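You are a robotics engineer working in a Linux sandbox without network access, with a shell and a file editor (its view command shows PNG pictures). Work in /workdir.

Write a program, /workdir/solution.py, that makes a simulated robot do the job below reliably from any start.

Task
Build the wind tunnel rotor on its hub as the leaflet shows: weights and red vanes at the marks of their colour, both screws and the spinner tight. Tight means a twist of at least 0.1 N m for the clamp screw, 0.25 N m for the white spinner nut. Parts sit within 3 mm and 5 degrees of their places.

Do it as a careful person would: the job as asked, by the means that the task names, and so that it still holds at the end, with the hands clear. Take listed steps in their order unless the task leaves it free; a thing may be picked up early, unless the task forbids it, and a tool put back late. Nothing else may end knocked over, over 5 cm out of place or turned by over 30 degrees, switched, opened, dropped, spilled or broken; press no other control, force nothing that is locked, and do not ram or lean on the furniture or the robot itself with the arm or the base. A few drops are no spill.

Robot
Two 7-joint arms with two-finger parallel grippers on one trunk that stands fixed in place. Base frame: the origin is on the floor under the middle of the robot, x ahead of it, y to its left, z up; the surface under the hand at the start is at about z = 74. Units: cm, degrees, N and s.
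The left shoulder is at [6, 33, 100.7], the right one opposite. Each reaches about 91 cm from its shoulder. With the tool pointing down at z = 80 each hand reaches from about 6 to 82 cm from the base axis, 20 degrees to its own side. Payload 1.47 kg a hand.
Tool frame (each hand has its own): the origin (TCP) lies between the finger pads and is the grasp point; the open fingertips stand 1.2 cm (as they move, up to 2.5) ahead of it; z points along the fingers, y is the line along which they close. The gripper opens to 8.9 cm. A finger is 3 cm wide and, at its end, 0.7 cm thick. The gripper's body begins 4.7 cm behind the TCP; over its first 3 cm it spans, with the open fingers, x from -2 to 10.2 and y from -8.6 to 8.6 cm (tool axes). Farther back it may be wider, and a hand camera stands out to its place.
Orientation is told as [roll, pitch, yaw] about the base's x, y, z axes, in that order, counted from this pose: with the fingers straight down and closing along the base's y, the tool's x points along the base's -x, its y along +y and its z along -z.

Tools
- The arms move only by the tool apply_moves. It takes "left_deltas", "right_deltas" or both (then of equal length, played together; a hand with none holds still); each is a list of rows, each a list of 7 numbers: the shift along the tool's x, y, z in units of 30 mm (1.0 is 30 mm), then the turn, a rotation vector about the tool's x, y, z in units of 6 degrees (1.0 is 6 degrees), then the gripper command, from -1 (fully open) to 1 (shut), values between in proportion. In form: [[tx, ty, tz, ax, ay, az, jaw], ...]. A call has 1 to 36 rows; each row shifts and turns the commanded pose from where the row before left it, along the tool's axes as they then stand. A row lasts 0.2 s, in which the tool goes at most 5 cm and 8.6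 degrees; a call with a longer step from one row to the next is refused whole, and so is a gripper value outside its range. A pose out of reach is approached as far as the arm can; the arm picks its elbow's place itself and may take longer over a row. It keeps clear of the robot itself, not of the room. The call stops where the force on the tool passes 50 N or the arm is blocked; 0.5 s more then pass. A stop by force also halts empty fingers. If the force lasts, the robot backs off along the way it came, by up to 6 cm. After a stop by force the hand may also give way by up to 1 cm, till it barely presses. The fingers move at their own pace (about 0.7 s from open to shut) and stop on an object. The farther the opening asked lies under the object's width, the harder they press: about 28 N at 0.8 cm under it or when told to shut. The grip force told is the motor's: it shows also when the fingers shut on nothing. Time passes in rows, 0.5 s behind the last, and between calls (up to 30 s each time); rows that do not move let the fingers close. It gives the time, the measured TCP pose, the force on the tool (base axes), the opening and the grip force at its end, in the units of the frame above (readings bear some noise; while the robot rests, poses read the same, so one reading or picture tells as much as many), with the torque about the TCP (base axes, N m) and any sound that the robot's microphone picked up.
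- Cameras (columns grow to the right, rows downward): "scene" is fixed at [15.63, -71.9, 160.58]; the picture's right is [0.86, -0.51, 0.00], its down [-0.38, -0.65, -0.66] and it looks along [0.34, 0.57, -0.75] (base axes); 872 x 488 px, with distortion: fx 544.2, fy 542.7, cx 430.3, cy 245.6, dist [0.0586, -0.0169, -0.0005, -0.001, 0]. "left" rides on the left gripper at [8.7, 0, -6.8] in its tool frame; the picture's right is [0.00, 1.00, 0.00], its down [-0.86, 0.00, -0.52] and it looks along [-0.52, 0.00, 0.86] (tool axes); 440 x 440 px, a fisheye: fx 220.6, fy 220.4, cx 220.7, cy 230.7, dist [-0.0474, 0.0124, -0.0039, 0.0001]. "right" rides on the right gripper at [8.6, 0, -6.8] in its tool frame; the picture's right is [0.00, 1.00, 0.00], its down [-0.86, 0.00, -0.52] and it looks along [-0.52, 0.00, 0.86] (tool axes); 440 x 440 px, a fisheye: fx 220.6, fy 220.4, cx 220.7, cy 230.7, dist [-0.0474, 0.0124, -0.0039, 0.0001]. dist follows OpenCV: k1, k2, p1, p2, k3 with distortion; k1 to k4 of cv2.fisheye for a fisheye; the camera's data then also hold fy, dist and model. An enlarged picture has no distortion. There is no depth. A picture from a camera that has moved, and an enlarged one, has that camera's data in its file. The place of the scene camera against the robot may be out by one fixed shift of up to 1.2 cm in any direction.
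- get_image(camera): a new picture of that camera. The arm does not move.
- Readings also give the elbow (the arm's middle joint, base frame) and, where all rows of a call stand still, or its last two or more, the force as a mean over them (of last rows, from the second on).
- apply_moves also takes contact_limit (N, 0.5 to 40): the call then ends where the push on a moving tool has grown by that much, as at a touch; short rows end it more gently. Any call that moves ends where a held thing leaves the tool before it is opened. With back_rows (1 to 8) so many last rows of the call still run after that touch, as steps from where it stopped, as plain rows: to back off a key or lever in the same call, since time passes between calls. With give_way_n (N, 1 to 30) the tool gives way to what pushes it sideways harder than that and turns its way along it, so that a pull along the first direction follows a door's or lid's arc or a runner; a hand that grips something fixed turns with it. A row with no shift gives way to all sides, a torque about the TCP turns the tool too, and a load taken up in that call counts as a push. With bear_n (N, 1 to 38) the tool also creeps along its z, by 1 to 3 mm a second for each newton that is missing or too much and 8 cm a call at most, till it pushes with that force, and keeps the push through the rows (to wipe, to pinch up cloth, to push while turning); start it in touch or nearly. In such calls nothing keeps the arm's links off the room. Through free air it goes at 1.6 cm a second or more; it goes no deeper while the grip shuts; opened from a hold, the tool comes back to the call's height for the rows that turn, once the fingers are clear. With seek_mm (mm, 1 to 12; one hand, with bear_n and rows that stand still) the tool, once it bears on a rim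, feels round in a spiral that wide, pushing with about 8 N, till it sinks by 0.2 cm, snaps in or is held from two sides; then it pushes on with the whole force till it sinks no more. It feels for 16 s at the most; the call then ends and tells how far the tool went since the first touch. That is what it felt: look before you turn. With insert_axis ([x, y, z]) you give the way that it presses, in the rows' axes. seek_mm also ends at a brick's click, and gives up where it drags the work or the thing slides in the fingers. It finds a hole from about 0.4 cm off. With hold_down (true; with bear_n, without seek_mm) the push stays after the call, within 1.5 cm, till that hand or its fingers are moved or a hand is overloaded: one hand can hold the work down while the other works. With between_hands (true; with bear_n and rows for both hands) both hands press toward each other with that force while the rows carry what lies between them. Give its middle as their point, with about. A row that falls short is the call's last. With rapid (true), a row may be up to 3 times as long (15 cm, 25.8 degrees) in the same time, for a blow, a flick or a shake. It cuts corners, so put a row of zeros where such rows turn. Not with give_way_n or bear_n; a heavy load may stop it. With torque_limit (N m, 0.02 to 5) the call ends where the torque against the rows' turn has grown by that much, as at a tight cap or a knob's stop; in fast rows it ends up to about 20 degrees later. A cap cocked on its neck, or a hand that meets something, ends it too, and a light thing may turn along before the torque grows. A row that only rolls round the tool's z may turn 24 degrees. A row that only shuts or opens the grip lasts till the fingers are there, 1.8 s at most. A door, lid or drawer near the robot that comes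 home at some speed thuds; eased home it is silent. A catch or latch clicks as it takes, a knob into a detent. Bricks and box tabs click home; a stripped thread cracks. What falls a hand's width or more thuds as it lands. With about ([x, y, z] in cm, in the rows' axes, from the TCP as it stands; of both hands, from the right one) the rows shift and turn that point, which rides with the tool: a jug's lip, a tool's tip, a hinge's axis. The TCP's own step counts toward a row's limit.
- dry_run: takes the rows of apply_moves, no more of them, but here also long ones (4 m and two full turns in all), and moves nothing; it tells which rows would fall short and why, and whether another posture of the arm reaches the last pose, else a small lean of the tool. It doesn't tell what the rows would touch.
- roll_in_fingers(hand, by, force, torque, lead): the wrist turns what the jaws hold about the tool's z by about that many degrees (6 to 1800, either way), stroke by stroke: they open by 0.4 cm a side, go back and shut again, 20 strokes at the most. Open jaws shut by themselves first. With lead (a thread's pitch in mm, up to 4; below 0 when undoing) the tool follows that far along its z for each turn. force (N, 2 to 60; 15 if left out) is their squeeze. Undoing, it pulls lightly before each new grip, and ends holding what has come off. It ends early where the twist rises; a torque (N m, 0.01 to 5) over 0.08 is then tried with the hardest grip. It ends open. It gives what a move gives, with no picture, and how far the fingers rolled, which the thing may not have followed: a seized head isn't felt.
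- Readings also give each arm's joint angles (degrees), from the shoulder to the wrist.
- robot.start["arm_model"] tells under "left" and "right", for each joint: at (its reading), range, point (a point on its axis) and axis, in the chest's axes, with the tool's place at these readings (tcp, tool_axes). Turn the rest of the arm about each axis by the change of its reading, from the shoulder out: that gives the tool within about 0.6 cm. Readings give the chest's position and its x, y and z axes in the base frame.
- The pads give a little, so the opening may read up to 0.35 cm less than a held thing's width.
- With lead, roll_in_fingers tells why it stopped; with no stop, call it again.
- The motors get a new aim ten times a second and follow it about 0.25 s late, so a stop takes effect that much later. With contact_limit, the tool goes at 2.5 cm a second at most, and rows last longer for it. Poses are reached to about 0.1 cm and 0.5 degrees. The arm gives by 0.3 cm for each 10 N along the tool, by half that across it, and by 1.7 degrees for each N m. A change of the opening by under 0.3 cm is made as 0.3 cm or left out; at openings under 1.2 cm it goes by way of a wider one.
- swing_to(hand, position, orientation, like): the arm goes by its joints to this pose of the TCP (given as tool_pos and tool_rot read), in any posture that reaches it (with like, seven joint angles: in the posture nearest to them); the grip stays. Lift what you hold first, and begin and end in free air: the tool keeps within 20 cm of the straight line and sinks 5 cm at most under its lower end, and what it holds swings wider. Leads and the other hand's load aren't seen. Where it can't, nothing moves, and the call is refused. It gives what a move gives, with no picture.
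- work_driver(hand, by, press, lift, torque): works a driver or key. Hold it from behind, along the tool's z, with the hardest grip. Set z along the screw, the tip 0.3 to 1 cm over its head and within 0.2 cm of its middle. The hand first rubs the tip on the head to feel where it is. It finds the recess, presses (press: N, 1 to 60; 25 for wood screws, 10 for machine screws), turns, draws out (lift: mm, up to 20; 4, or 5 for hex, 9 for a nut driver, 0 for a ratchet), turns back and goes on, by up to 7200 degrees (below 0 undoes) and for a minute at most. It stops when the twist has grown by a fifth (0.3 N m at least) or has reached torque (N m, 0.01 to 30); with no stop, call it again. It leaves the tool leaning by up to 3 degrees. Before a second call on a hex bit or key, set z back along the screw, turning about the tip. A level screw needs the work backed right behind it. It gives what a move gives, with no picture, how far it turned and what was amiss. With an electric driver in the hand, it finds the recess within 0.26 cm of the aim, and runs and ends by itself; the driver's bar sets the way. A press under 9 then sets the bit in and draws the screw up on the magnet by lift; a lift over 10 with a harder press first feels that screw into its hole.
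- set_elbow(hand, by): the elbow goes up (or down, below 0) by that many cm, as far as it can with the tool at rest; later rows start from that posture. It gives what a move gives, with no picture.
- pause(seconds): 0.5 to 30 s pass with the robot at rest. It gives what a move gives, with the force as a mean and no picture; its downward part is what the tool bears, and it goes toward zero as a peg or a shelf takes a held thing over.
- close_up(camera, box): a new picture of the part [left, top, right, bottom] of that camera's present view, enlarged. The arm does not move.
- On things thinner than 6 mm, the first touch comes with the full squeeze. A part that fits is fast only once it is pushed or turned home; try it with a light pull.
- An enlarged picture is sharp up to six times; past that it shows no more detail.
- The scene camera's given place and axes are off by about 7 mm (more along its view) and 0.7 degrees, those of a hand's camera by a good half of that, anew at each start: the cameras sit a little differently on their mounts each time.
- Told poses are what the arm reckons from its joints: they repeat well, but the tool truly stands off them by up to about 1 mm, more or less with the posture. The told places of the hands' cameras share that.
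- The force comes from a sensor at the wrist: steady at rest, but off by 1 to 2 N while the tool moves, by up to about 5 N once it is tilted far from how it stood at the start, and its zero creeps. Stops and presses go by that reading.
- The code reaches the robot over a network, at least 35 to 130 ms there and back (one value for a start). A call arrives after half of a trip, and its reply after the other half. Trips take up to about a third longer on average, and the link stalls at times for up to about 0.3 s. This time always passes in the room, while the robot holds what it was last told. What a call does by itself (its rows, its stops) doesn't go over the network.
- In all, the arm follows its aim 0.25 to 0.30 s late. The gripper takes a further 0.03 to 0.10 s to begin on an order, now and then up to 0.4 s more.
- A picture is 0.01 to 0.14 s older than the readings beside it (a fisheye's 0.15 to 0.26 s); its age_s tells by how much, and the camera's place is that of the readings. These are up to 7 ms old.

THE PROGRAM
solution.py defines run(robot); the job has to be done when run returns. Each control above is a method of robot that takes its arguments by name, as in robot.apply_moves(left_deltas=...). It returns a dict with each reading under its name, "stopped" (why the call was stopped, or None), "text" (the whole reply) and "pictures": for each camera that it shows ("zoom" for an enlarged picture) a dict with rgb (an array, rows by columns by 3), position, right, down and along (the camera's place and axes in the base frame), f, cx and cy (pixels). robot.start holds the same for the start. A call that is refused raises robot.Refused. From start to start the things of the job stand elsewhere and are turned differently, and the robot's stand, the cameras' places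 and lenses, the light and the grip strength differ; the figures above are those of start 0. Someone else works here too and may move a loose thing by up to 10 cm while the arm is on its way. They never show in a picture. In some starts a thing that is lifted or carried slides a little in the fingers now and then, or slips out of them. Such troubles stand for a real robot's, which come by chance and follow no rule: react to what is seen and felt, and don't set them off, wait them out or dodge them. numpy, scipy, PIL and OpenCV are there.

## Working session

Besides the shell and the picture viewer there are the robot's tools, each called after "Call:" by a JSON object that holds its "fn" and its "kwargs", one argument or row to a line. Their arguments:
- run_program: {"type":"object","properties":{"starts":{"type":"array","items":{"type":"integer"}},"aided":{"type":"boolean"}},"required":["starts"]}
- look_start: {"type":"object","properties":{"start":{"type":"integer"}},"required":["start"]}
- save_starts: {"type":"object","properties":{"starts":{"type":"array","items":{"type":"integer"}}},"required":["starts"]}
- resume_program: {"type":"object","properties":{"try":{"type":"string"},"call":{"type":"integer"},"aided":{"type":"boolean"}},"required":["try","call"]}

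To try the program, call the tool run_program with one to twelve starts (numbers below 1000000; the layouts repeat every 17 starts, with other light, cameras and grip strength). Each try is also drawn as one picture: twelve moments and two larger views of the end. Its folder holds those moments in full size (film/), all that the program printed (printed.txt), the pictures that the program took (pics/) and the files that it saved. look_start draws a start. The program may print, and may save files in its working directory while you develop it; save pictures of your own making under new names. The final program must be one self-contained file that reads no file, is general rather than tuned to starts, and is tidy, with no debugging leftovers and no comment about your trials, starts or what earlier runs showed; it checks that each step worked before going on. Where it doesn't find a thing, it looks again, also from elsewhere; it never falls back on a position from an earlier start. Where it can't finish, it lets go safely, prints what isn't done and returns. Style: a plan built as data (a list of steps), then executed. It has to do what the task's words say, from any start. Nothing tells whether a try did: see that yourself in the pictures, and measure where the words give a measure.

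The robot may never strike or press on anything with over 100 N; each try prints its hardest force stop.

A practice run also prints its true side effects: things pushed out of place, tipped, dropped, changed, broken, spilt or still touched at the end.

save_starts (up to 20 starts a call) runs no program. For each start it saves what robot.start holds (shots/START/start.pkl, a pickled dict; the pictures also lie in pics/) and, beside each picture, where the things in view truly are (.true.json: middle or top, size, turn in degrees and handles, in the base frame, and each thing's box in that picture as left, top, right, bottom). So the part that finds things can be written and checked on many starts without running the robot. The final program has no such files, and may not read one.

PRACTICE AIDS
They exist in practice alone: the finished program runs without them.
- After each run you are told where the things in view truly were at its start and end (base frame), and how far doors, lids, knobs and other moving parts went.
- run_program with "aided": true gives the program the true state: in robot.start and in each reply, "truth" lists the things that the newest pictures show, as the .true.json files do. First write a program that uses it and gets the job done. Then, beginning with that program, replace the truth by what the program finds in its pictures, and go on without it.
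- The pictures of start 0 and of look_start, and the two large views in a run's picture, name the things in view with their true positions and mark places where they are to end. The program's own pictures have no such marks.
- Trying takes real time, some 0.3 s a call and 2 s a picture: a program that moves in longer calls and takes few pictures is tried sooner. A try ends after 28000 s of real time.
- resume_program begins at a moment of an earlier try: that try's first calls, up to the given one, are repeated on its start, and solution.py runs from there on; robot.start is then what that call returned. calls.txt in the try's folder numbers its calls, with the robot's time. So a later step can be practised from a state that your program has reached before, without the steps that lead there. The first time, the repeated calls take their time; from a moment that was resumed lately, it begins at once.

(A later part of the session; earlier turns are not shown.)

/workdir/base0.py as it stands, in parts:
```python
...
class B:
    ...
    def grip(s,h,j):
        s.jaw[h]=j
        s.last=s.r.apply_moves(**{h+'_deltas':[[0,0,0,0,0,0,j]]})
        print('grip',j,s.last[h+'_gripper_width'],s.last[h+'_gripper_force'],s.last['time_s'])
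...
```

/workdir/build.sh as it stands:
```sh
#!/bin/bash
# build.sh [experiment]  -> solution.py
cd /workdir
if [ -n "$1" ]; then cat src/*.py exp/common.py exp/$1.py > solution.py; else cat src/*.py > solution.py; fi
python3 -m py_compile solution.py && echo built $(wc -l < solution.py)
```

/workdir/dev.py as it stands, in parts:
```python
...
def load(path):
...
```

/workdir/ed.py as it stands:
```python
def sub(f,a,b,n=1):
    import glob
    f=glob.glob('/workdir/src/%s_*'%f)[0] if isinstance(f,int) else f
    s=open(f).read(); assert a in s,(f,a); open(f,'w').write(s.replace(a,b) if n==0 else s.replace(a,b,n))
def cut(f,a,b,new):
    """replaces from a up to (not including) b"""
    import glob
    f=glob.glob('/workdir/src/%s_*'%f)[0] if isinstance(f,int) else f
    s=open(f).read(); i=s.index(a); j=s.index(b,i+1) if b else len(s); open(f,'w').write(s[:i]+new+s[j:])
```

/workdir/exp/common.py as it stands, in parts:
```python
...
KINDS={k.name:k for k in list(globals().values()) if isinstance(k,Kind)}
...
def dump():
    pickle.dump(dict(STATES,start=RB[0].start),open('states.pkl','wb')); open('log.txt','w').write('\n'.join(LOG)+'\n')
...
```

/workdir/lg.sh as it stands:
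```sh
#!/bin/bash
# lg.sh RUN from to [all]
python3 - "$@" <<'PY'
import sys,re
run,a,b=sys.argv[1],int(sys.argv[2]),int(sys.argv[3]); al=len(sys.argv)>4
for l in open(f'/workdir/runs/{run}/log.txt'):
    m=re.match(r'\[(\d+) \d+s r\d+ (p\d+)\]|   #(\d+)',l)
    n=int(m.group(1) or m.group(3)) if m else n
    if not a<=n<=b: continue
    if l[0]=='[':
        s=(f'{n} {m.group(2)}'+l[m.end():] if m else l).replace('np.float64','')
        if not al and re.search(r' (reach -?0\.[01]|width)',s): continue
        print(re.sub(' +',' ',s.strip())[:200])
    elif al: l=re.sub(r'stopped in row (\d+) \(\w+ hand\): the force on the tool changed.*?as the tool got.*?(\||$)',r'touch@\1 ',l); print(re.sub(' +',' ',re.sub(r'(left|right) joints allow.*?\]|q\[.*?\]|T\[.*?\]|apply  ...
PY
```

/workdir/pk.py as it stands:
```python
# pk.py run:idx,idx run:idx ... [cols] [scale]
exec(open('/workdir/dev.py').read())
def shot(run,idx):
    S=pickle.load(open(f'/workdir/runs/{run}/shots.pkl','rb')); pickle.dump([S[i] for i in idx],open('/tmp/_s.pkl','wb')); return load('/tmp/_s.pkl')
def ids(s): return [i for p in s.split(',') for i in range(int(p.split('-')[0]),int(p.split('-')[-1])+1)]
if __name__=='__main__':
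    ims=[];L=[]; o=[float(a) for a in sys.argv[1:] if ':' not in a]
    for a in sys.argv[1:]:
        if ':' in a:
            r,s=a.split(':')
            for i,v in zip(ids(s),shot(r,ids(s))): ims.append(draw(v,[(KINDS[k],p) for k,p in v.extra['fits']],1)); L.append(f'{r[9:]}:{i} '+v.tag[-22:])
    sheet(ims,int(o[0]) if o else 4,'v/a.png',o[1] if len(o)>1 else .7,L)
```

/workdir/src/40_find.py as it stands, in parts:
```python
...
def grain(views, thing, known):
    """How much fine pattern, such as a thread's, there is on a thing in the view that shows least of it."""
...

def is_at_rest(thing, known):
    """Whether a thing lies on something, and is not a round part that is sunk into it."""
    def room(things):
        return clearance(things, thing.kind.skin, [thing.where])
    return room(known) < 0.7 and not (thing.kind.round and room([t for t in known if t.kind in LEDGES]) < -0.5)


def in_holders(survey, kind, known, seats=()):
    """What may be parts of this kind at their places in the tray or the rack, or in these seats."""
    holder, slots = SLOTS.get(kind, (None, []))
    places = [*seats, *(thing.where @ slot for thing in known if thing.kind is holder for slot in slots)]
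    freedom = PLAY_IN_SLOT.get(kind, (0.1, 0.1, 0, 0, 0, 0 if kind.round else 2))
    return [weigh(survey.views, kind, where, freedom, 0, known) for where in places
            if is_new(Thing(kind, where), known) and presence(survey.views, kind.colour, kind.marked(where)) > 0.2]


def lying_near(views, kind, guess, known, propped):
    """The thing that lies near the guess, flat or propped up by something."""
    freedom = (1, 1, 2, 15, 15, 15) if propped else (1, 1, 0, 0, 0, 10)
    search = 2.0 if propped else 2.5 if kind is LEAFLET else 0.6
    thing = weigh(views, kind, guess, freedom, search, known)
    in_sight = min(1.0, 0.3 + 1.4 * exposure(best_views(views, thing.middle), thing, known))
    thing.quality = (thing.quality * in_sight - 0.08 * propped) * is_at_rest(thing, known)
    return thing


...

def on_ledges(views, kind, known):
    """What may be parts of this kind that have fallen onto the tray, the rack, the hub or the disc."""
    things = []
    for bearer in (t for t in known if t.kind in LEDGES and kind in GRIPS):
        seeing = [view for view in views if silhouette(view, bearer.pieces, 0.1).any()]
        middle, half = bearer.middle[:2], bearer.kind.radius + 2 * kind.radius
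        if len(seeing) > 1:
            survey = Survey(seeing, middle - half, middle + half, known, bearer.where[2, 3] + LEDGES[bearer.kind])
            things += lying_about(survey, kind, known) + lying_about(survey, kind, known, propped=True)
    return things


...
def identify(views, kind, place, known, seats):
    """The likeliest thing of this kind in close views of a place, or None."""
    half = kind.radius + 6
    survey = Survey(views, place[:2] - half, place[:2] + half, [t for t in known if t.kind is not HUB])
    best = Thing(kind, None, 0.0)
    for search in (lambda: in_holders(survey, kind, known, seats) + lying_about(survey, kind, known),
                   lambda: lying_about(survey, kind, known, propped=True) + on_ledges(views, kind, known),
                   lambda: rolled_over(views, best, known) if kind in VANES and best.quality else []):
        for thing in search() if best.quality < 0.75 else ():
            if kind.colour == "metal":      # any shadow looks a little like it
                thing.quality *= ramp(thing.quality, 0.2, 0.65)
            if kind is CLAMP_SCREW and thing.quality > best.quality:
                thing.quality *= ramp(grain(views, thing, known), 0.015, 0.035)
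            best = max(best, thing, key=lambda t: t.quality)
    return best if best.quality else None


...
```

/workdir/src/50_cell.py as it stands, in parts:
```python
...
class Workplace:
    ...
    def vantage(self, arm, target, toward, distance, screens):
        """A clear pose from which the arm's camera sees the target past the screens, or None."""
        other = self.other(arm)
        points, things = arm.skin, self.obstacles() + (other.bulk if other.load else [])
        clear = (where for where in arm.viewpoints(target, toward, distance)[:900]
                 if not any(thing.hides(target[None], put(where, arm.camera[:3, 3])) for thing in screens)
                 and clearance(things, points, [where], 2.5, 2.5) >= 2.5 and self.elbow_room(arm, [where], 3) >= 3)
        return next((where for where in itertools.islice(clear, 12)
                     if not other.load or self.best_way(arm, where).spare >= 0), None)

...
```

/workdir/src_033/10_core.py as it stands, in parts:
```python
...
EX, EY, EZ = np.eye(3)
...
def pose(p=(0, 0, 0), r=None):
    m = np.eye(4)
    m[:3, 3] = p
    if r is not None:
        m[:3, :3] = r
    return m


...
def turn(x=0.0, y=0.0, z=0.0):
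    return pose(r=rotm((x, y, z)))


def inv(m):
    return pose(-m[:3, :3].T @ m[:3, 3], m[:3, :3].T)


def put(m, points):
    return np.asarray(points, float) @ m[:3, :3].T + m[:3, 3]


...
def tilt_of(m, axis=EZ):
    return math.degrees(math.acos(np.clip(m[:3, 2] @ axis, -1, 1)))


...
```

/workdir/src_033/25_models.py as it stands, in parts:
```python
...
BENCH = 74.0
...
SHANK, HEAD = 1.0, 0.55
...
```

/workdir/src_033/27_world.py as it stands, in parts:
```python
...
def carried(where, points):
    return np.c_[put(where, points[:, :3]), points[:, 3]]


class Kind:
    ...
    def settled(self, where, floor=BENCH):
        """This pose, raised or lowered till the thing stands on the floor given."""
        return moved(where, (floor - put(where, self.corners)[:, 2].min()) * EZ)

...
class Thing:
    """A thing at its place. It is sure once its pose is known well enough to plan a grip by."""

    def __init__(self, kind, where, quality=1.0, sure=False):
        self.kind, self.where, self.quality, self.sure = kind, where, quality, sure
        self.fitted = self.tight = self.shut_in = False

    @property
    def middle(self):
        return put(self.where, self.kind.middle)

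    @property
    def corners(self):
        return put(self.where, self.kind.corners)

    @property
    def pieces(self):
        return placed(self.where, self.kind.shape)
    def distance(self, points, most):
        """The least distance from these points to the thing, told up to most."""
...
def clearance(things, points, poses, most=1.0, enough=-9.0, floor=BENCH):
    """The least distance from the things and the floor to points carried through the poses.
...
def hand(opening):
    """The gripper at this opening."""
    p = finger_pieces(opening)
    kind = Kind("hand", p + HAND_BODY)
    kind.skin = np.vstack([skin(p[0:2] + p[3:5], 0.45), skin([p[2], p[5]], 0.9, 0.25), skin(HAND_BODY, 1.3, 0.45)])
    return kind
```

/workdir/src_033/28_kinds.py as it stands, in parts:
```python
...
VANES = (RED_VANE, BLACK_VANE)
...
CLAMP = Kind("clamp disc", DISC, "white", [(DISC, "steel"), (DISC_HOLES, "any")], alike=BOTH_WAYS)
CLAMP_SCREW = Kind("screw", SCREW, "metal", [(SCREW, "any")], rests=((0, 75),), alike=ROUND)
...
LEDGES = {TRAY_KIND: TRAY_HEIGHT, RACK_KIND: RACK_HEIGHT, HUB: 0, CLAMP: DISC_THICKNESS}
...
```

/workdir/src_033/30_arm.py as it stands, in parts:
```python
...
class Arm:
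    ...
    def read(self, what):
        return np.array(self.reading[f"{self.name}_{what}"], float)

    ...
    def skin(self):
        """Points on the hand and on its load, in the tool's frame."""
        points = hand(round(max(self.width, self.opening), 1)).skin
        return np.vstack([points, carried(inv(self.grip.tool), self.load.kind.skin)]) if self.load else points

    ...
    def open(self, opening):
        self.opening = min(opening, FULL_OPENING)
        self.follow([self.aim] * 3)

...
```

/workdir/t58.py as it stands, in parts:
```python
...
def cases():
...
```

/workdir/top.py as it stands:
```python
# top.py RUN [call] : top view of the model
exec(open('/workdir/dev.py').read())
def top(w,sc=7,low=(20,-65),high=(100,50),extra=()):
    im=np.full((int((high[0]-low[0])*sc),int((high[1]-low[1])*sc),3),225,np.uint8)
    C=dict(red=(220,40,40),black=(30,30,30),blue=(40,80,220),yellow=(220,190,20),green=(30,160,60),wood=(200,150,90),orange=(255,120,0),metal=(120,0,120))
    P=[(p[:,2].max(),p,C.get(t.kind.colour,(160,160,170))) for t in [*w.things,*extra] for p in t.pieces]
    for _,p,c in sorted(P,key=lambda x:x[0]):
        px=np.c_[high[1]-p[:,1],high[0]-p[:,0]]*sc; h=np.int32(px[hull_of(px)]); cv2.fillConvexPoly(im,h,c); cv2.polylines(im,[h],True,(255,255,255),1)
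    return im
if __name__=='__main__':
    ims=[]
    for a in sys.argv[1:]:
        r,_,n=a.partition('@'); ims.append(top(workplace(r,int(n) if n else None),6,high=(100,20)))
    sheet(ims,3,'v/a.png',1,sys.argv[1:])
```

```bash
cd /workdir; cat t58.py; echo ------; cat t59.py; echo -----; cat ed.py; echo ----; cat t53.py; echo ----; cat mm.sh; ls runs | tail -30; cat exp/ho.py
```

```text
# examinations replayed: t58.py kind-prefix [out.pkl]
exec(open('pk.py').read().split("if __name")[0])
import re,os
def trace(*a): pass
def cases():
    if os.path.exists('data/ex.pkl'): return pickle.load(open('data/ex.pkl','rb'))
    out=[]
    for f in sorted(sum((glob.glob(f'runs/{r}_*/log.txt') for r in ('025','026','032','036')),[])):
        S=None; run=f.split('/')[1]; ST=states(run); ST.pop('start')
        for l in open(f):
            m=re.match(r'\[(\d+) .*? p(\d+)\] examined ([a-z ]+) \[(.*)',l)
            if not m: continue
            n,p,k,t=m.groups(); p=int(p); v=[float(x) for x in re.findall(r'-?\d+\.\d*',t)]; S=S or pickle.load(open(f[:-7]+'shots.pkl','rb'))
            s=[x for x in S[p-3:p] if 'examine' in x['tag'] and int(n)-x['call']<14]
            if len(s)<2: continue
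            T=[(a,b) for a,b,*_ in ST[max(c for c in ST if c<=int(n))]['things']]
            T=[(a,b) for a,b in T if not(a==k and norm(put(b,KINDS[a].middle)-v[:3])<3)]
            out.append((run,p,k,np.array(v[:3]),s,T))
    pickle.dump(out,open('data/ex.pkl','wb')); return out
np.set_printoptions(precision=2)
def replay(prefix):
    R={}
    for run,p,k,place,s,T in cases():
        if not k.startswith(tuple(prefix.split(','))): continue
        f='/tmp/_e%d.pkl'%os.getpid(); pickle.dump(s,open(f,'wb')); b=identify(load(f),KINDS[k],place,[Thing(KINDS[a],w) for a,w in T],[])
        R[run,p,k]=b and (b.middle,tilt_of(b.where),b.quality,heading(b.where[:3,0]))
    return R
if __name__=='__main__':
    if len(sys.argv)>3: exec(sys.argv[3])
    pickle.dump(replay(sys.argv[1]),open(sys.argv[2],'wb'))
------
import pickle,sys,numpy as np
np.set_printoptions(precision=2,suppress=True)
A,B=(pickle.load(open(f,'rb')) for f in sys.argv[1:3]); f=lambda r:r and f'{r[0]} {r[1]:.0f} q{r[2]:.2f}'
for k in A:
    a,b=A[k],B[k]
    if len(sys.argv)>3 or bool(a)!=bool(b) or a and max(a[2],b[2])>.3 and (np.abs(a[0]-b[0]).max()>.08 or abs(a[2]-b[2])>.1): print(*k,f(a),'->',f(b))
print(len(A),[np.percentile([r[2] for r in R.values() if r],[10,25,50,75]) for R in (A,B)])
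-----
def sub(f,a,b,n=1):
    import glob
    f=glob.glob('/workdir/src/%s_*'%f)[0] if isinstance(f,int) else f
    s=open(f).read(); assert a in s,(f,a); open(f,'w').write(s.replace(a,b) if n==0 else s.replace(a,b,n))
def cut(f,a,b,new):
    """replaces from a up to (not including) b"""
    import glob
    f=glob.glob('/workdir/src/%s_*'%f)[0] if isinstance(f,int) else f
    s=open(f).read(); i=s.index(a); j=s.index(b,i+1) if b else len(s); open(f,'w').write(s[:i]+new+s[j:])
----
exec(open('mock.py').read().split("\nif __name")[0])
class Stop(Exception): pass
def upto(a,name):
    global trace
    def trace(*x):
        if x[:2]==('STEP',name): raise Stop
    n,_,seed=a.partition(':'); w,r=job(int(n),int(seed or 0)); w.unfold(); plan=make_plan(w.hub,[0,1])
    try:
        with contextlib.redirect_stdout(None): execute(r,w,plan)
    except Stop: pass
    return w,r,next(s for s in plan if s.name==name)
if __name__=='__main__':
    w,r,st=upto('7','fit screw 1')
    for t in w.loose(CLAMP_SCREW):
        print(t.middle,tilt_of(t.where),heading(t.where[:3,2]))
        f,o=GRIPS[CLAMP_SCREW]
        print('starts',[(s.arm.name,o.index(s.grip),round(s.cost,1)) for s in w.stances(t,t.where,o)])
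        print('ends',[(s.arm.name,f.index(s.grip),round(s.cost,1)) for s in w.stances(t,st.seat,f)])
    print(w.hub[:3,3],st.seat[:3,3])
----
#!/bin/bash
# runs the mock on two cores
printf '%s\n' "$@" | OMP_NUM_THREADS=1 OPENBLAS_NUM_THREADS=1 xargs -P2 -n1 python3 mock.py 2>&1 | cut -c1-200 | awk "!s[\$0]++" | head -60
032_start46
032_start47
032_start48
032_start49
032_start50
032_start51
032_start52
032_start53
032_start54
032_start55
033_start56
033_start57
033_start58
033_start59
033_start60
033_start61
033_start62
033_start63
033_start64
033_start65
033_start66
033_start67
034_start59
035_start56
036_start3
036_start41
036_start50
036_start56
036_start59
036_start67
RESUME=None; STOP=None; MAXT=8
def run(robot):
    w=begin(robot,Job,RESUME); W.append(w)
    try:
        w.unfold(); w.take_stock()
        plan=make_plan(w.hub,w.blue_holes); execute(robot,w,[plan[4],plan[5],plan[14]])
        keep=[t for t in w.loose(CLAMP_SCREW) if tilt_of(t.where)<10]
        for t in keep: t.fitted=True
        def cycle(i):
            seat=plan[15+i%2].seat
            if i in (2,5):
                t=w.next_part(CLAMP_SCREW,seat); route=w.route(t,seat); w.take(t,route[0][0]); g=route[0][1]; a=g.arm
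                w.travel(a,g.where@a.grip.tool)
                if i==2: a.grip=replace(a.grip,tool=a.grip.tool@shift(z=1.5)@turn(y=50)@shift(z=-1.5))
                else: t.sure=False
            else:
                _,arm,_,where=w.bring(CLAMP_SCREW,seat)
                w.insert(arm,w.as_reckoned(arm,where)); print('in',end=' ')
            w.free_hands()
        for i in range(9):
            trace('STEP','cycle %d'%i)
            if not attempt(robot,'cycle',cycle,i): attempt(robot,'free',w.free_hands)
    except Exception as e:
        print('stop' if isinstance(e,KeyError) and e.args==('stop',) else traceback.format_exc()[-900:])
    finally:
        dump(); pickle.dump(SHOTS,open('shots.pkl','wb')); print('real',int(time.time()-T0),'cpu',int(time.process_time()))
```

```bash
cd /workdir; cat mock.py; cat mk.sh; nproc; free -g
```

```text
# kinematic mock of the whole job: mock.py N[:seed] ...
exec(open('t11.py').read().split("if __name")[0]); exec(open('top.py').read().split("if __name")[0].split('\n',2)[2])
LOG=[]
import warnings; warnings.simplefilter('ignore')
def trace(*a):
    if a[0] in('STEP','TROUBLE','no clear way','route','HIT'): LOG.append(a)
class Mock:
    class Refused(Exception): pass
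    def __init__(s,w): s.w=w; s.R=dict(w.arms[0].reading); s.cmd={a.name:a.pose for a in w.arms}; s.rows=0; s.calls=0; s.high=[]; s.worst=9; s.parks=0
    def set(s,a,p,q):
        s.cmd[a.name]=p; R=s.R=dict(s.R,stopped=None,text='twist torque asked for'); n=a.name
        R[n+'_tool_pos']=p[:3,3]; R[n+'_tool_rot']=Rotation.from_matrix(p[:3,:3]@DOWN).as_euler('xyz',degrees=True); R[n+'_joint angles']=q; return R
    def apply_moves(s,left_deltas=None,right_deltas=None,**o):
        a=s.w.arms[left_deltas is None]; rows=left_deltas or right_deltas; p=s.cmd[a.name]; path=[]; s.calls+=1; s.rows+=len(rows)
        for r in rows:
            assert norm(r[:3])*3<5 and norm(r[3:6])*6<8.6,r
            p=p@pose(np.array(r[:3])*3,rotm(np.array(r[3:6])*6)); path.append(p)
        Q=list(a.chain.track(a.joints,path)); q=Q[-1]; things=s.w.obstacles()+s.w.other(a).bulk
        c=clearance(things,FOREARM.skin,map(a.chain.forearm,Q),5); s.worst=min(s.worst,c)
        if c<0: trace('HIT','forearm',c)
        if any((x<a.chain.limits[:,0]-13).any() or (x>a.chain.limits[:,1]+13).any() for x in Q): trace('HIT','limit',np.max(Q,0).round(),np.min(Q,0).round())
        if gap(a.chain.forward(q)[0],p)[0]>1: trace('HIT','short',p[:3,3])
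        if not o and len(rows)>5:
            c=clearance(things,a.skin,path[1:-2])
            if c<0: trace('HIT','hand',round(c,2),path[0][:3,3].round(),p[:3,3].round())
        if a.load and a.load.kind.radius<2.4: s.high+=[put(x@inv(a.grip.tool),a.load.kind.corners)[:,2].min()-74 for x in path]
        R=s.set(a,p,q); R[a.name+'_gripper_width']=max((1-r[6])/2*FULL_OPENING,a.grip.width if a.load else 0); return R
    def swing_to(s,hand,position,orientation,like): a=s.w.arms[hand=='right']; s.parks+=1; return s.set(a,a.home,np.array(like))
    def work_driver(s,hand,**k): a=s.w.arms[hand=='right']; return s.set(a,moved(a.pose,(a.hub[2,3]+BIT_HOME-a.load.where[2,3])*EZ),a.joints)
    def roll_in_fingers(s,hand,**k): a=s.w.arms[hand=='right']; R=s.set(a,a.pose,a.joints); R[hand+'_gripper_width']=6.2; return R
def close_up(arm,points,border=0):
    v=type('V',(),{})(); v.tool=v.pose=arm.pose; v.eye=put(arm.pose,arm.camera[:3,3]); return v
Arm.close_up=close_up
def fit(views,features,guess,*a,**k): return guess,.9
def sink(arm,h,gently=0): arm.feel(at_height(arm.aim,h),step=.3); return 0.
Arm.sink=sink
_feel=Arm.feel
Arm.feel=lambda a,g,force=4.,*r,**k:.8 if force==6 else _feel(a,g,force,*r,**k)
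def close_on(s,arm,thing,grip): arm.load,arm.grip=thing,grip; arm.open(0)
Handler.close_on=close_on
def set_down(s,arm,where):
    goal=where@arm.grip.tool; s.travel(arm,moved(goal,4*EZ)); arm.feel(goal); s.let_go(arm); LOG.append(('aside',))
Handler.set_down=set_down
def examine(s,kind,place,*a):
    if len(s.look_round(place,15+1.7*kind.radius,kind.radius+2.5))<2: trace('HIT','no views',kind.name,place)
def make_sure(s,t,*a): s.things.remove(t); examine(s,t.kind,t.middle); s.things.append(Thing(t.kind,t.where,1,True)); return s.things[-1]
Workplace.make_sure=make_sure
Workplace.take_stock=lambda s:None
def aim_driver(s,arm,screw,head): s.travel(arm,moved(head,2.5*EZ)@arm.grip.tool); s.check_load(arm); arm.move(moved(head,.7*EZ)@arm.grip.tool)
Job.aim_driver=aim_driver
_cl=Handler.check_load; RNG=np.random.default_rng(0)
Handler.check_load=lambda s,arm,t=False:_cl(s,arm,RNG.random()<.2)
def shuffle(w,rng,amount):
    """moves the big things a little and scatters the loose parts"""
    held={id(t):[p for p in w.things if SLOTS.get(p.kind,(0,))[0] is t.kind and any(gap(t.where@s,p.where)[0]<.6 for s in SLOTS[p.kind][1])] for t in w.things}
    inside=sum(held.values(),[])
    for t in w.things*2:
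        for _ in range(0 if t in inside else 30):
            c=pose(t.middle); big=not SPARE_GRIPS.get(t.kind)
            m=pose(ray(rng.uniform(0,360),rng.uniform(0,amount*(.4 if big else 1))))@c@turn(z=rng.uniform(-1,1)*(8 if big and t.kind is not HUB else 180))@inv(c)
            G=[t]+held[id(t)]; O=[o for o in w.things if o not in G]; p=put(m,t.middle)
            if (big or 29<p[0] and min(norm((p-a.chain.shoulder)[:2]) for a in w.arms)<80) and all(clearance(O,g.kind.skin,[m@g.where],floor=0)>.4 and clearance([Thing(g.kind,m@g.where)],np.vstack([carried(x.where,x.kind.skin) for x in O if x.kind.radius<4]),[np.eye(4)],floor=0)>.4 for g in G):
                for g in G: g.where=m@g.where
                break
def job(n,seed=0):
    w=cell(n); rng=np.random.default_rng(seed*17+n)
    for k,c in STOCK:
        for _ in range(c-len(w.loose(k))): w.things.append(Thing(k,pose(w.free_places(None,(45,20),5,1)[0]-74*EZ)@k.rests[0]))
    if 0<seed<100: shuffle(w,rng,7)
    if seed>=100:
        for k in (NUT,DRIVER)[:seed//100]:
            t=w.loose(k)[0]; p=t.middle if k is NUT else w.free_places(t,t.middle[:2],12.5,1)[0]; r=turn(z=rng.uniform(0,360))@k.rests[0]; t.where=moved(r,(p-put(r,k.middle))*(1,1,0))
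    for a in w.arms: w.hub=a.hub=w.things[0].where
    for t in w.things: t.sure=tilt_of(t.where)<1 and t.kind not in(CLAMP,DRIVER)
    r=Mock(w)
    for a in w.arms: a.robot=r
    return w,r
def play(a):
    n,_,seed=a.partition(':'); w,r=job(int(n),int(seed or 0)); LOG.clear(); T=time.time()
    w.unfold(); plan=make_plan(w.hub,[0,1]); 
    with contextlib.redirect_stdout(None): execute(r,w,plan)
    step=''; out=[]
    for l in LOG:
        if l[0]=='STEP': step=l[1][4:]
        elif l[0] not in('route','aside'): out.append(f"{step}: "+' '.join(('%.2f'%x if isinstance(x,float) else str(x)) for x in l[2 if l[0]=='TROUBLE' else 0:]))
    left=[s.name for s in plan if not s.check(w,s.kind,s.seat)]
    print(a,'FAIL '+left[0] if left else 'ok','%ds'%(time.time()-T),'calls',r.calls,'rows',r.rows,'swings',r.parks,'aside',LOG.count(('aside',)),'forearm %.1f'%r.worst,'high',np.percentile(r.high,[50,90]).round(),*['\n    %s x%d'%x for x in list(Counter(out).items())[:5]],flush=True)
    if left: cv2.imwrite('v/m_%s.png'%a.replace(':','_'),top(w,4,(20,-85),(105,55))[:,:,::-1])
    return w
if __name__=='__main__':
    for a in sys.argv[1:]: play(a)
#!/bin/bash
# mk.sh [RESUME] [STOP] [MAXT] [exp]
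cd /workdir; e=${4:-full}
r=None; s=None; [ -n "$1" ] && r="'$1'"; [ -n "$2" ] && s="'$2'"
sed -i "1s/.*/RESUME=$r; STOP=$s; MAXT=${3:-6}/" exp/$e.py; ./build.sh $e
2
               total        used        free      shared  buff/cache   available
Mem:               3           0           2           0           0           3
Swap:              0           0           0
```

```bash
cd /workdir; cp -r src src_036; cat /tmp/bash_jobs.1000/4015d84ff569/stdout; grep -H "examined screw" runs/036_*/log.txt | cut -c6-170 | head -70
```

```text
036_start3/log.txt:[279 516s r457 p70] examined screw [37.67 -8.44 74.46] [-0.05  0.06  0.  ] 75.00 0.87
036_start3/log.txt:[318 609s r544 p78] examined screw [62.96 -7.64 74.86] [-0.53  0.43 -0.4 ] 75.00 0.81
036_start3/log.txt:[354 691s r622 p86] examined screw [50.91 19.75 74.76] [-0.53 -0.24 -0.3 ] 75.00 0.74
036_start3/log.txt:[375 735s r658 p91] examined screw [48.55 20.41 75.86] [-0.16  0.18 -1.54] 81.92 0.57
036_start3/log.txt:[394 782s r700 p96] examined screw [48.41 20.44 74.32] [0.4  0.57 0.14] 75.00 0.89
036_start3/log.txt:[432 862s r783 p104] examined screw [61.15 -8.45 74.85] [ 0.37  0.08 -0.39] 75.00 0.80
036_start41/log.txt:[309 541s r516 p64] examined screw [39.35  6.52 74.46] [-0.1  -0.11 -0.22] 87.07 0.76
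036_start50/log.txt:[263 487s r467 p64] examined screw [31.12  8.15 74.46] [-0.14 -0.05  0.  ] 75.00 0.87
036_start50/log.txt:[305 578s r557 p72] examined screw [48.99 19.67 74.77] [-0.37 -0.34 -0.31] 75.00 0.75
036_start50/log.txt:[348 664s r641 p80] examined screw [ 51.12 -20.34  74.86] [-1.2   1.12 -0.4 ] 75.00 0.83
036_start56/log.txt:[298 564s r533 p64] examined screw [48.15  6.43 74.46] [-0.01  0.01  0.  ] 75.00 0.94
036_start56/log.txt:[331 636s r601 p72] examined screw [ 49.91 -20.71  74.91] [ 0.11 -0.87 -0.45] 75.00 0.86
036_start56/log.txt:[353 694s r652 p77] examined screw [44.04  0.11 74.47] [ 0.24 -0.15 -0.01] 75.00 0.87
036_start56/log.txt:[376 757s r715 p82] examined screw [43.97  0.17 74.49] [ 0.13 -0.11 -0.03] 75.00 0.92
036_start56/log.txt:[414 847s r809 p90] examined screw [46.02 15.68 74.79] [-0.43 -0.36 -0.33] 75.00 0.90
036_start56/log.txt:[437 898s r853 p95] examined screw [ 49.71 -20.82  73.38] [1.03 0.22 1.08] 75.00 0.79
036_start56/log.txt:[469 975s r923 p103] examined screw [ 60.48 -15.98  83.39] [-0.07 -0.14 -0.57] 75.00 0.61
036_start56/log.txt:[486 1008s r950 p108] examined screw [ 60.41 -16.53  82.98] [ 0.01  0.04 -0.37] 0.00 0.99
036_start56/log.txt:[507 1053s r988 p113] examined screw [ 47.7  -29.06  74.78] [-0.06 -0.36 -0.32] 75.00 0.58
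036_start56/log.txt:[522 1079s r1008 p118] examined screw [ 47.59 -29.61  74.46] [-0.03  0.8   0.46] 63.30 0.51
036_start56/log.txt:[540 1120s r1039 p124] examined screw [ 47.56 -29.    74.46] [0.02 0.22 0.45] 60.60 0.59
036_start56/log.txt:[563 1188s r1084 p129] examined screw [43.01  6.08 74.94] [-0.01 -0.67 -0.48] 75.00 0.93
036_start56/log.txt:[596 1257s r1140 p137] examined screw [ 49.08 -21.08  74.88] [-0.23  1.07 -0.42] 75.00 0.80
036_start56/log.txt:[616 1303s r1176 p142] examined screw [42.96  6.03 74.4 ] [ 0.   -0.04  0.06] 75.00 0.90
036_start67/log.txt:[259 463s r416 p62] examined screw [31.05  8.07 74.46] [-0.02  0.05  0.  ] 75.00 0.95
036_start67/log.txt:[293 542s r492 p70] examined screw [ 52.9  -19.94  74.78] [-0.28 -0.07 -0.32] 75.00 0.82
036_start67/log.txt:[329 629s r573 p78] examined screw [ 51.15 -20.39  74.75] [ 0.49 -0.4  -0.29] 75.00 0.83
036_start67/log.txt:[354 680s r615 p84] examined screw [ 52.66 -19.84  73.41] [0.8  0.33 1.05] 75.00 0.87
036_start67/log.txt:[387 754s r697 p92] examined screw [50.95 19.71 74.77] [-0.26 -0.   -0.31] 75.00 0.79
036_start67/log.txt:[421 838s r782 p100] examined screw [50.56  1.69 83.33] [-0.09 -0.43 -0.5 ] 75.00 0.69
```

```bash
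cd /workdir; python3 pk.py 036_start56:110-112,115-117,121-123 3 0.6; ./lg.sh 036_start56 495 570 a | cut -c1-170 | head -40
```

```text
 #495 r 22 p[48.03 -29.03 81.32] r[-0.1 0.1 -174.6] F[0.0 0.4 -0.2] w1.08 g27.8 | stops so far: 1
 #496 r 16 contact_limit: 4.0 p[48.07 -29.03 77.37] r[-0.1 0.1 -174.6] F[0.2 0.0 0.3] w1.08 g27.8 touch@13 stops so far: 1 | touch@13
 #497 r 3 p[48.07 -29.03 77.37] r[-0.1 0.1 -174.6] F[0.3 0.1 -0.2] w1.68 g0.0 | stops so far: 1
 #498 r 5 p[48.0 -29.02 84.9] r[-0.1 0.1 -174.6] F[-0.5 -0.1 0.0] w1.68 g0.2 | stops so far: 1
498 p110 STEP cycle 6
 #499 r 13 p[47.86 -29.39 81.27] r[0.1 0.1 95.4] F[0.2 -0.1 -0.3] w8.88 g0.0 | stops so far: 1
 #500 r 1 p[47.86 -29.39 81.28] r[0.1 0.1 95.5] F[0.3 -0.2 -0.1] w8.88 g0.1 | stops so far: 1
 #502 r 7 p[42.26 -24.49 81.91] r[-0.1 14.9 140.4] F[0.2 -0.2 -0.3] w8.88 g0.2 | stops so far: 1
 #503 r 1 p[42.25 -24.51 81.82] r[-0.1 14.8 140.3] F[0.3 -0.1 -0.2] w8.88 g0.0 | stops so far: 1
 #505 r 19 p[47.67 -28.75 81.28] r[-0.1 -0.2 -84.5] F[0.0 0.1 -0.2] w8.88 g0.0 | stops so far: 1
 #506 r 1 p[47.65 -28.76 81.28] r[-0.1 -0.2 -84.6] F[-0.1 -0.1 -0.2] w8.88 g0.0 | stops so far: 1
507 p113 examined screw [ 47.7 -29.06 74.78] [-0.06 -0.36 -0.32] 75.00 0.58
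507 p113 route screw [ 47.64 -29.42 74.46] [('right', 0.58, 0.4), ('left', 1.08, 4.6)]
 #508 r 3 p[47.7 -31.04 84.01] r[0.0 0.1 -84.7] F[0.1 0.0 -0.1] w1.56 g0.0 | stops so far: 1
509 p114 sight screw [-0.05 -0.19] 0.16 0.64
 #510 r 17 contact_limit: 4.0 p[47.78 -31.2 76.46] r[0.0 0.1 -84.7] F[-0.2 0.0 0.1] w1.56 g0.2 touch@17 stops so far: 1 | touch@17
510 p114 reach -0.07 [0.02 0.05 0.07]
511 p115 sight screw [ 0.02 -0.01] 1.14 0.83
 #512 r 3 p[47.78 -31.2 76.46] r[0.0 0.1 -84.7] F[-0.2 -0.1 -0.3] w0.0 g22.2 | stops so far: 1
512 p115 width 0.00 0.58
512 p115 TROUBLE cycle the fingers closed to 0.0 cm, which is not the screw's width
 #513 r 6 p[47.74 -31.24 84.0] r[0.0 0.1 -84.7] F[0.2 0.1 -0.4] w0.0 g22.7 | stops so far: 1
513 p115 STEP cycle 7
 #514 r 29 p[47.65 -29.87 80.86] r[0.1 0.0 94.8] F[0.0 0.0 -0.2] w8.88 g0.1 | stops so far: 1
 #515 r 1 p[47.66 -29.87 80.87] r[0.1 0.0 94.9] F[0.0 0.2 -0.3] w8.88 g0.3 | stops so far: 1
 #517 r 7 p[42.27 -24.97 81.51] r[-0.1 14.9 139.5] F[0.0 -0.2 -0.4] w8.88 g0.2 | stops so far: 1
 #518 r 1 p[42.29 -24.99 81.5] r[-0.1 14.9 139.4] F[0.2 -0.1 -0.2] w8.88 g0.0 | stops so far: 1
 #520 r 19 p[47.55 -29.26 81.07] r[-0.1 -0.1 -85.3] F[-0.4 0.0 -0.2] w8.88 g0.1 | stops so far: 1
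 #521 r 1 p[47.52 -29.29 81.06] r[-0.2 -0.1 -85.4] F[-0.1 0.0 -0.3] w8.88 g0.0 | stops so far: 1
522 p118 examined screw [ 47.59 -29.61 74.46] [-0.03 0.8 0.46] 63.30 0.51
 #523 r 29 p[48.45 -40.25 97.59] r[-0.2 -0.4 94.5] F[-0.3 0.1 -0.4] w8.88 g0.0 | stops so far: 1
 #524 r 1 p[48.45 -40.25 97.57] r[-0.1 -0.4 94.6] F[0.1 0.0 -0.6] w8.88 g0.1 | stops so far: 1
 #526 r 8 p[46.91 -21.45 100.97] r[0.0 15.0 94.7] F[0.1 0.0 -0.2] w8.88 g0.0 | stops so far: 1
 #527 r 1 p[46.91 -21.49 100.97] r[0.0 15.0 94.7] F[0.1 0.0 0.0] w8.88 g0.1 | stops so far: 1
 #529 r 29 p[46.67 -19.07 97.54] r[-0.1 -0.3 -85.3] F[0.2 -0.1 0.2] w8.88 g0.0 | stops so far: 1
 #530 r 1 p[46.67 -19.06 97.54] r[-0.1 -0.3 -85.3] F[0.2 -0.1 0.1] w8.88 g0.0 | stops so far: 1
 #532 r 29 p[47.64 -29.32 81.0] r[-0.1 0.2 95.5] F[-0.1 0.0 0.1] w8.88 g0.1 | stops so far: 1
 #533 r 1 p[47.65 -29.31 81.01] r[-0.2 0.2 95.5] F[-0.2 0.1 -0.3] w8.88 g0.2 | stops so far: 1
 #535 r 7 p[42.03 -24.45 81.6] r[0.0 14.9 140.6] F[-0.1 -0.3 -0.2] w8.88 g0.2 | stops so far: 1
 #536 r 1 p[42.05 -24.45 81.6] r[0.0 14.8 140.5] F[-0.1 -0.3 0.0] w8.88 g0.0 | stops so far: 1
```

View /workdir/v/a.png

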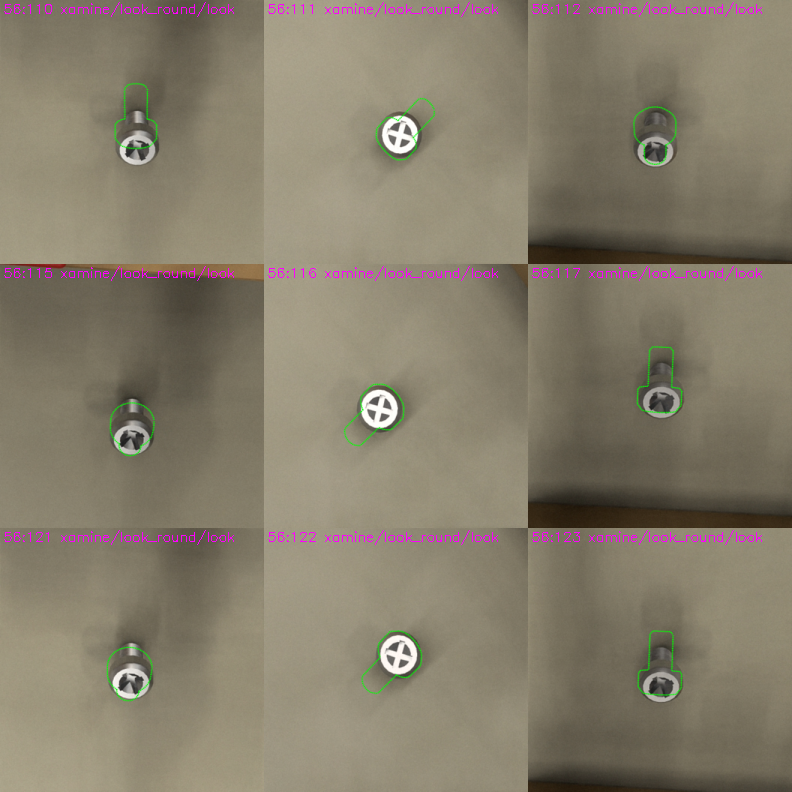

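```bash
cd /workdir; cat > /tmp/e.py <<'E'
from ed import *
cut(30,'''        """Points on the hand and on its load, in the tool's frame."""''','''
    @property
    def bulk''','''        """Points on the hand and its load, or on the empty hand as it is and is to be, in the tool's frame."""
        if self.load:
            return np.vstack([hand(round(self.width, 1)).skin, carried(inv(self.grip.tool), self.load.kind.skin)])
        return np.vstack([hand(width).skin for width in {round(self.width, 1), round(self.opening, 1)}])
''')
sub(50,'''        clear = (where for where in arm.viewpoints''','''        screens = [thing for thing in screens if thing.distance(np.r_[target, 0][None], 1) > 0]
        clear = (where for where in arm.viewpoints''')
cut(40,'def is_at_rest','def in_holders','''def is_at_rest(thing, known, propped):
    """Whether a thing lies on something. A round one leans only where it has a prop, and is not sunk into a top."""
    def room(things, floor):
        return clearance(things, thing.kind.skin, [thing.where], floor=floor)
    needs_prop = propped and (thing.kind.round or thing.kind is CLAMP)
    sunk = thing.kind.round and room([t for t in known if t.kind in LEDGES], BENCH) < -0.5
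    return room(known, 0 if needs_prop else BENCH) < 0.7 and not sunk


''')
sub(40,'''* is_at_rest(thing, known)
    return thing''','''* is_at_rest(thing, known, propped)
    if kind.round and thing.corners[:, 2].min() < BENCH:
        thing.where = kind.settled(thing.where)
    return thing''')
sub(40,'''def on_ledges(''','''def on_end(views, screw, known):
    """The ways in which a screw that seems to lie here may stand instead: on its tip or on its head."""
    ends = (screw.kind.settled(pose(put(screw.where, SHANK * EZ)) @ turn(x=angle)) for angle in (0, 180))
    return [lying_near(views, screw.kind, end, known, False) for end in ends]


def on_ledges(''')
sub(40,'''if kind in VANES and best.quality else []):''','''if kind in VANES and best.quality else [],
                   lambda: on_end(views, best, known) if kind is CLAMP_SCREW and best.quality else []):''')
E
PYTHONPATH=. python3 /tmp/e.py; cat pk.py | head -30; cat /tmp/bash_jobs.1000/4015d84ff569/stdout; ps aux | grep t58 | head -3
```

```text
# pk.py run:idx,idx run:idx ... [cols] [scale]
exec(open('/workdir/dev.py').read())
def shot(run,idx):
    S=pickle.load(open(f'/workdir/runs/{run}/shots.pkl','rb')); pickle.dump([S[i] for i in idx],open('/tmp/_s.pkl','wb')); return load('/tmp/_s.pkl')
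def ids(s): return [i for p in s.split(',') for i in range(int(p.split('-')[0]),int(p.split('-')[-1])+1)]
if __name__=='__main__':
    ims=[];L=[]; o=[float(a) for a in sys.argv[1:] if ':' not in a]
    for a in sys.argv[1:]:
        if ':' in a:
            r,s=a.split(':')
            for i,v in zip(ids(s),shot(r,ids(s))): ims.append(draw(v,[(KINDS[k],p) for k,p in v.extra['fits']],1)); L.append(f'{r[9:]}:{i} '+v.tag[-22:])
    sheet(ims,int(o[0]) if o else 4,'v/a.png',o[1] if len(o)>1 else .7,L)
agent    32605  0.0  0.0   4320  2648 ?        S    11:59   0:00 grep t58
```

```bash
cd /workdir; cat > t60.py <<'E'
exec(open('t58.py').read().split("\nif __name")[0])
C=cases()
for run,p,k,place,s,T in C:
    if f'{run}:{p}' in sys.argv[1:]:
        f='/tmp/_e%d.pkl'%os.getpid(); pickle.dump(s,open(f,'wb')); V=load(f); K=[Thing(KINDS[a],w) for a,w in T]
        b=identify(V,KINDS[k],place,K,[]); print(run,p,k,b and (b.middle,round(tilt_of(b.where)),round(b.quality,2)))
        if k=='screw':
            for t in on_end(V,b,K): print('   ',t.middle,round(tilt_of(t.where)),round(t.quality,2),grain(V,t,K))
E
OMP_NUM_THREADS=1 python3 t60.py 036_start56:113 036_start56:118 036_start56:124 036_start41:64 036_start3:91 036_start56:103
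```

```text
036_start3 91 screw (array([48.02, 20.74, 74.77]), 180, np.float64(0.65))
    [48.24 20.89 74.78] 0 0.59 0.0073776245
    [48.02 20.74 74.77] 180 0.72 0.031195551
036_start41 64 screw (array([39.27,  6.4 , 74.46]), 75, np.float64(0.77))
    [39.36  6.34 74.78] 0 0.62 0.034835845
    [39.05  6.26 74.77] 180 0.74 0.03777176
036_start56 103 screw (array([ 60.41, -16.11,  82.82]), 75, np.float64(0.54))
    [ 60.42 -16.33  74.78] 0 0.0 0.0
    [ 60.42 -16.33  74.77] 180 0.0 0.0
036_start56 113 screw (array([ 47.59, -29.08,  74.78]), 0, np.float64(0.95))
    [ 47.59 -29.08  74.78] 0 0.95 0.08273895
    [ 47.63 -29.19  74.77] 180 0.73 0.0425584
036_start56 118 screw (array([ 47.59, -29.06,  74.78]), 0, np.float64(0.96))
    [ 47.59 -29.06  74.78] 0 0.95 0.079998046
    [ 47.61 -29.18  74.77] 180 0.71 0.041818187
036_start56 124 screw (array([ 47.59, -29.07,  74.78]), 0, np.float64(0.92))
    [ 47.59 -29.07  74.78] 0 0.92 0.078547016
    [ 47.61 -29.21  74.77] 180 0.71 0.036656983
```

```bash
cd /workdir; python3 pk.py 036_start3:88-90,93-95 3 0.6
```

```text
(no output)
```

View /workdir/v/a.png

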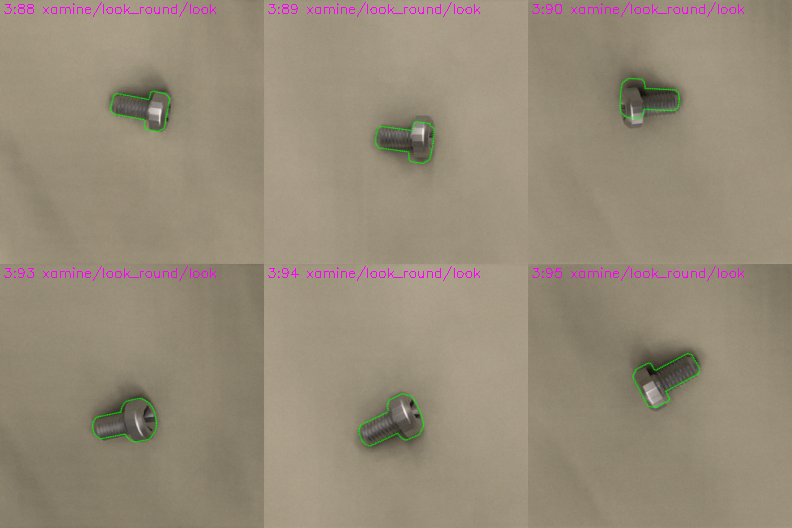

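```bash
cd /workdir; python3 pk.py 036_start41:61-63 036_start56:100-102 3 0.6; grep -H "examined screw" runs/0{25,26,32}_*/log.txt | cut -c6-170 | awk '{print $1,$4,$(NF-1),$NF}' | sed 's/.log.txt:.[0-9]*//' | tr '\n' ';'
```

```text
025_start19 p115] 75.00 0.37;025_start19 p120] 73.92 0.32;025_start19 p126] 75.00 0.68;025_start19 p133] 75.00 0.33;025_start19 p139] 75.00 0.31;025_start19 p142] 75.00 0.63;025_start19 p147] 75.00 0.37;025_start19 p150] 75.00 0.75;025_start19 p154] 75.00 0.34;025_start19 p160] 75.35 0.15;025_start19 p163] 75.00 0.92;025_start22 p160] 75.00 0.78;025_start23 p125] 75.00 0.94;025_start23 p134] 0.00 0.93;025_start23 p141] 0.00 0.91;025_start24 p110] 75.00 0.86;025_start24 p149] 75.00 0.83;025_start25 p89] 75.00 0.82;025_start25 p126] 75.00 0.85;025_start29 p125] 0.00 0.22;025_start29 p162] 75.00 0.19;025_start29 p168] 49.65 0.46;025_start29 p175] 78.25 0.31;025_start29 p181] 75.00 0.19;025_start29 p184] 74.43 0.35;025_start29 p249] 66.85 0.52;025_start29 p252] 57.24 0.45;025_start29 p257] 0.00 0.40;025_start29 p261] 76.27 0.33;025_start29 p267] 75.00 0.26;025_start29 p269] 75.00 0.81;025_start29 p272] 75.00 0.57;025_start31 p122] 75.00 0.88;026_start33 p154] 75.00 0.88;026_start33 p159] 75.00 0.88;026_start36 p115] 75.00 0.91;026_start37 p105] 75.00 0.83;026_start37 p134] 75.00 0.58;026_start38 p143] 0.00 0.86;026_start39 p124] 75.00 0.87;026_start40 p114] 75.00 0.85;026_start41 p92] 75.00 0.85;026_start41 p135] 75.00 0.91;026_start41 p142] 75.00 0.91;026_start42 p89] 75.00 0.84;026_start42 p122] 75.00 0.91;032_start48 p89] 75.00 0.95;032_start48 p124] 94.06 0.72;032_start48 p131] 75.00 0.73;032_start50 p138] 75.00 0.84;032_start50 p143] 75.00 0.80;032_start53 p115] 75.00 0.95;032_start54 p109] 75.00 0.79;032_start54 p145] 76.51 0.82;032_start54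 p150] 3.01 74.58];032_start54 p156] 75.00 0.91;
```

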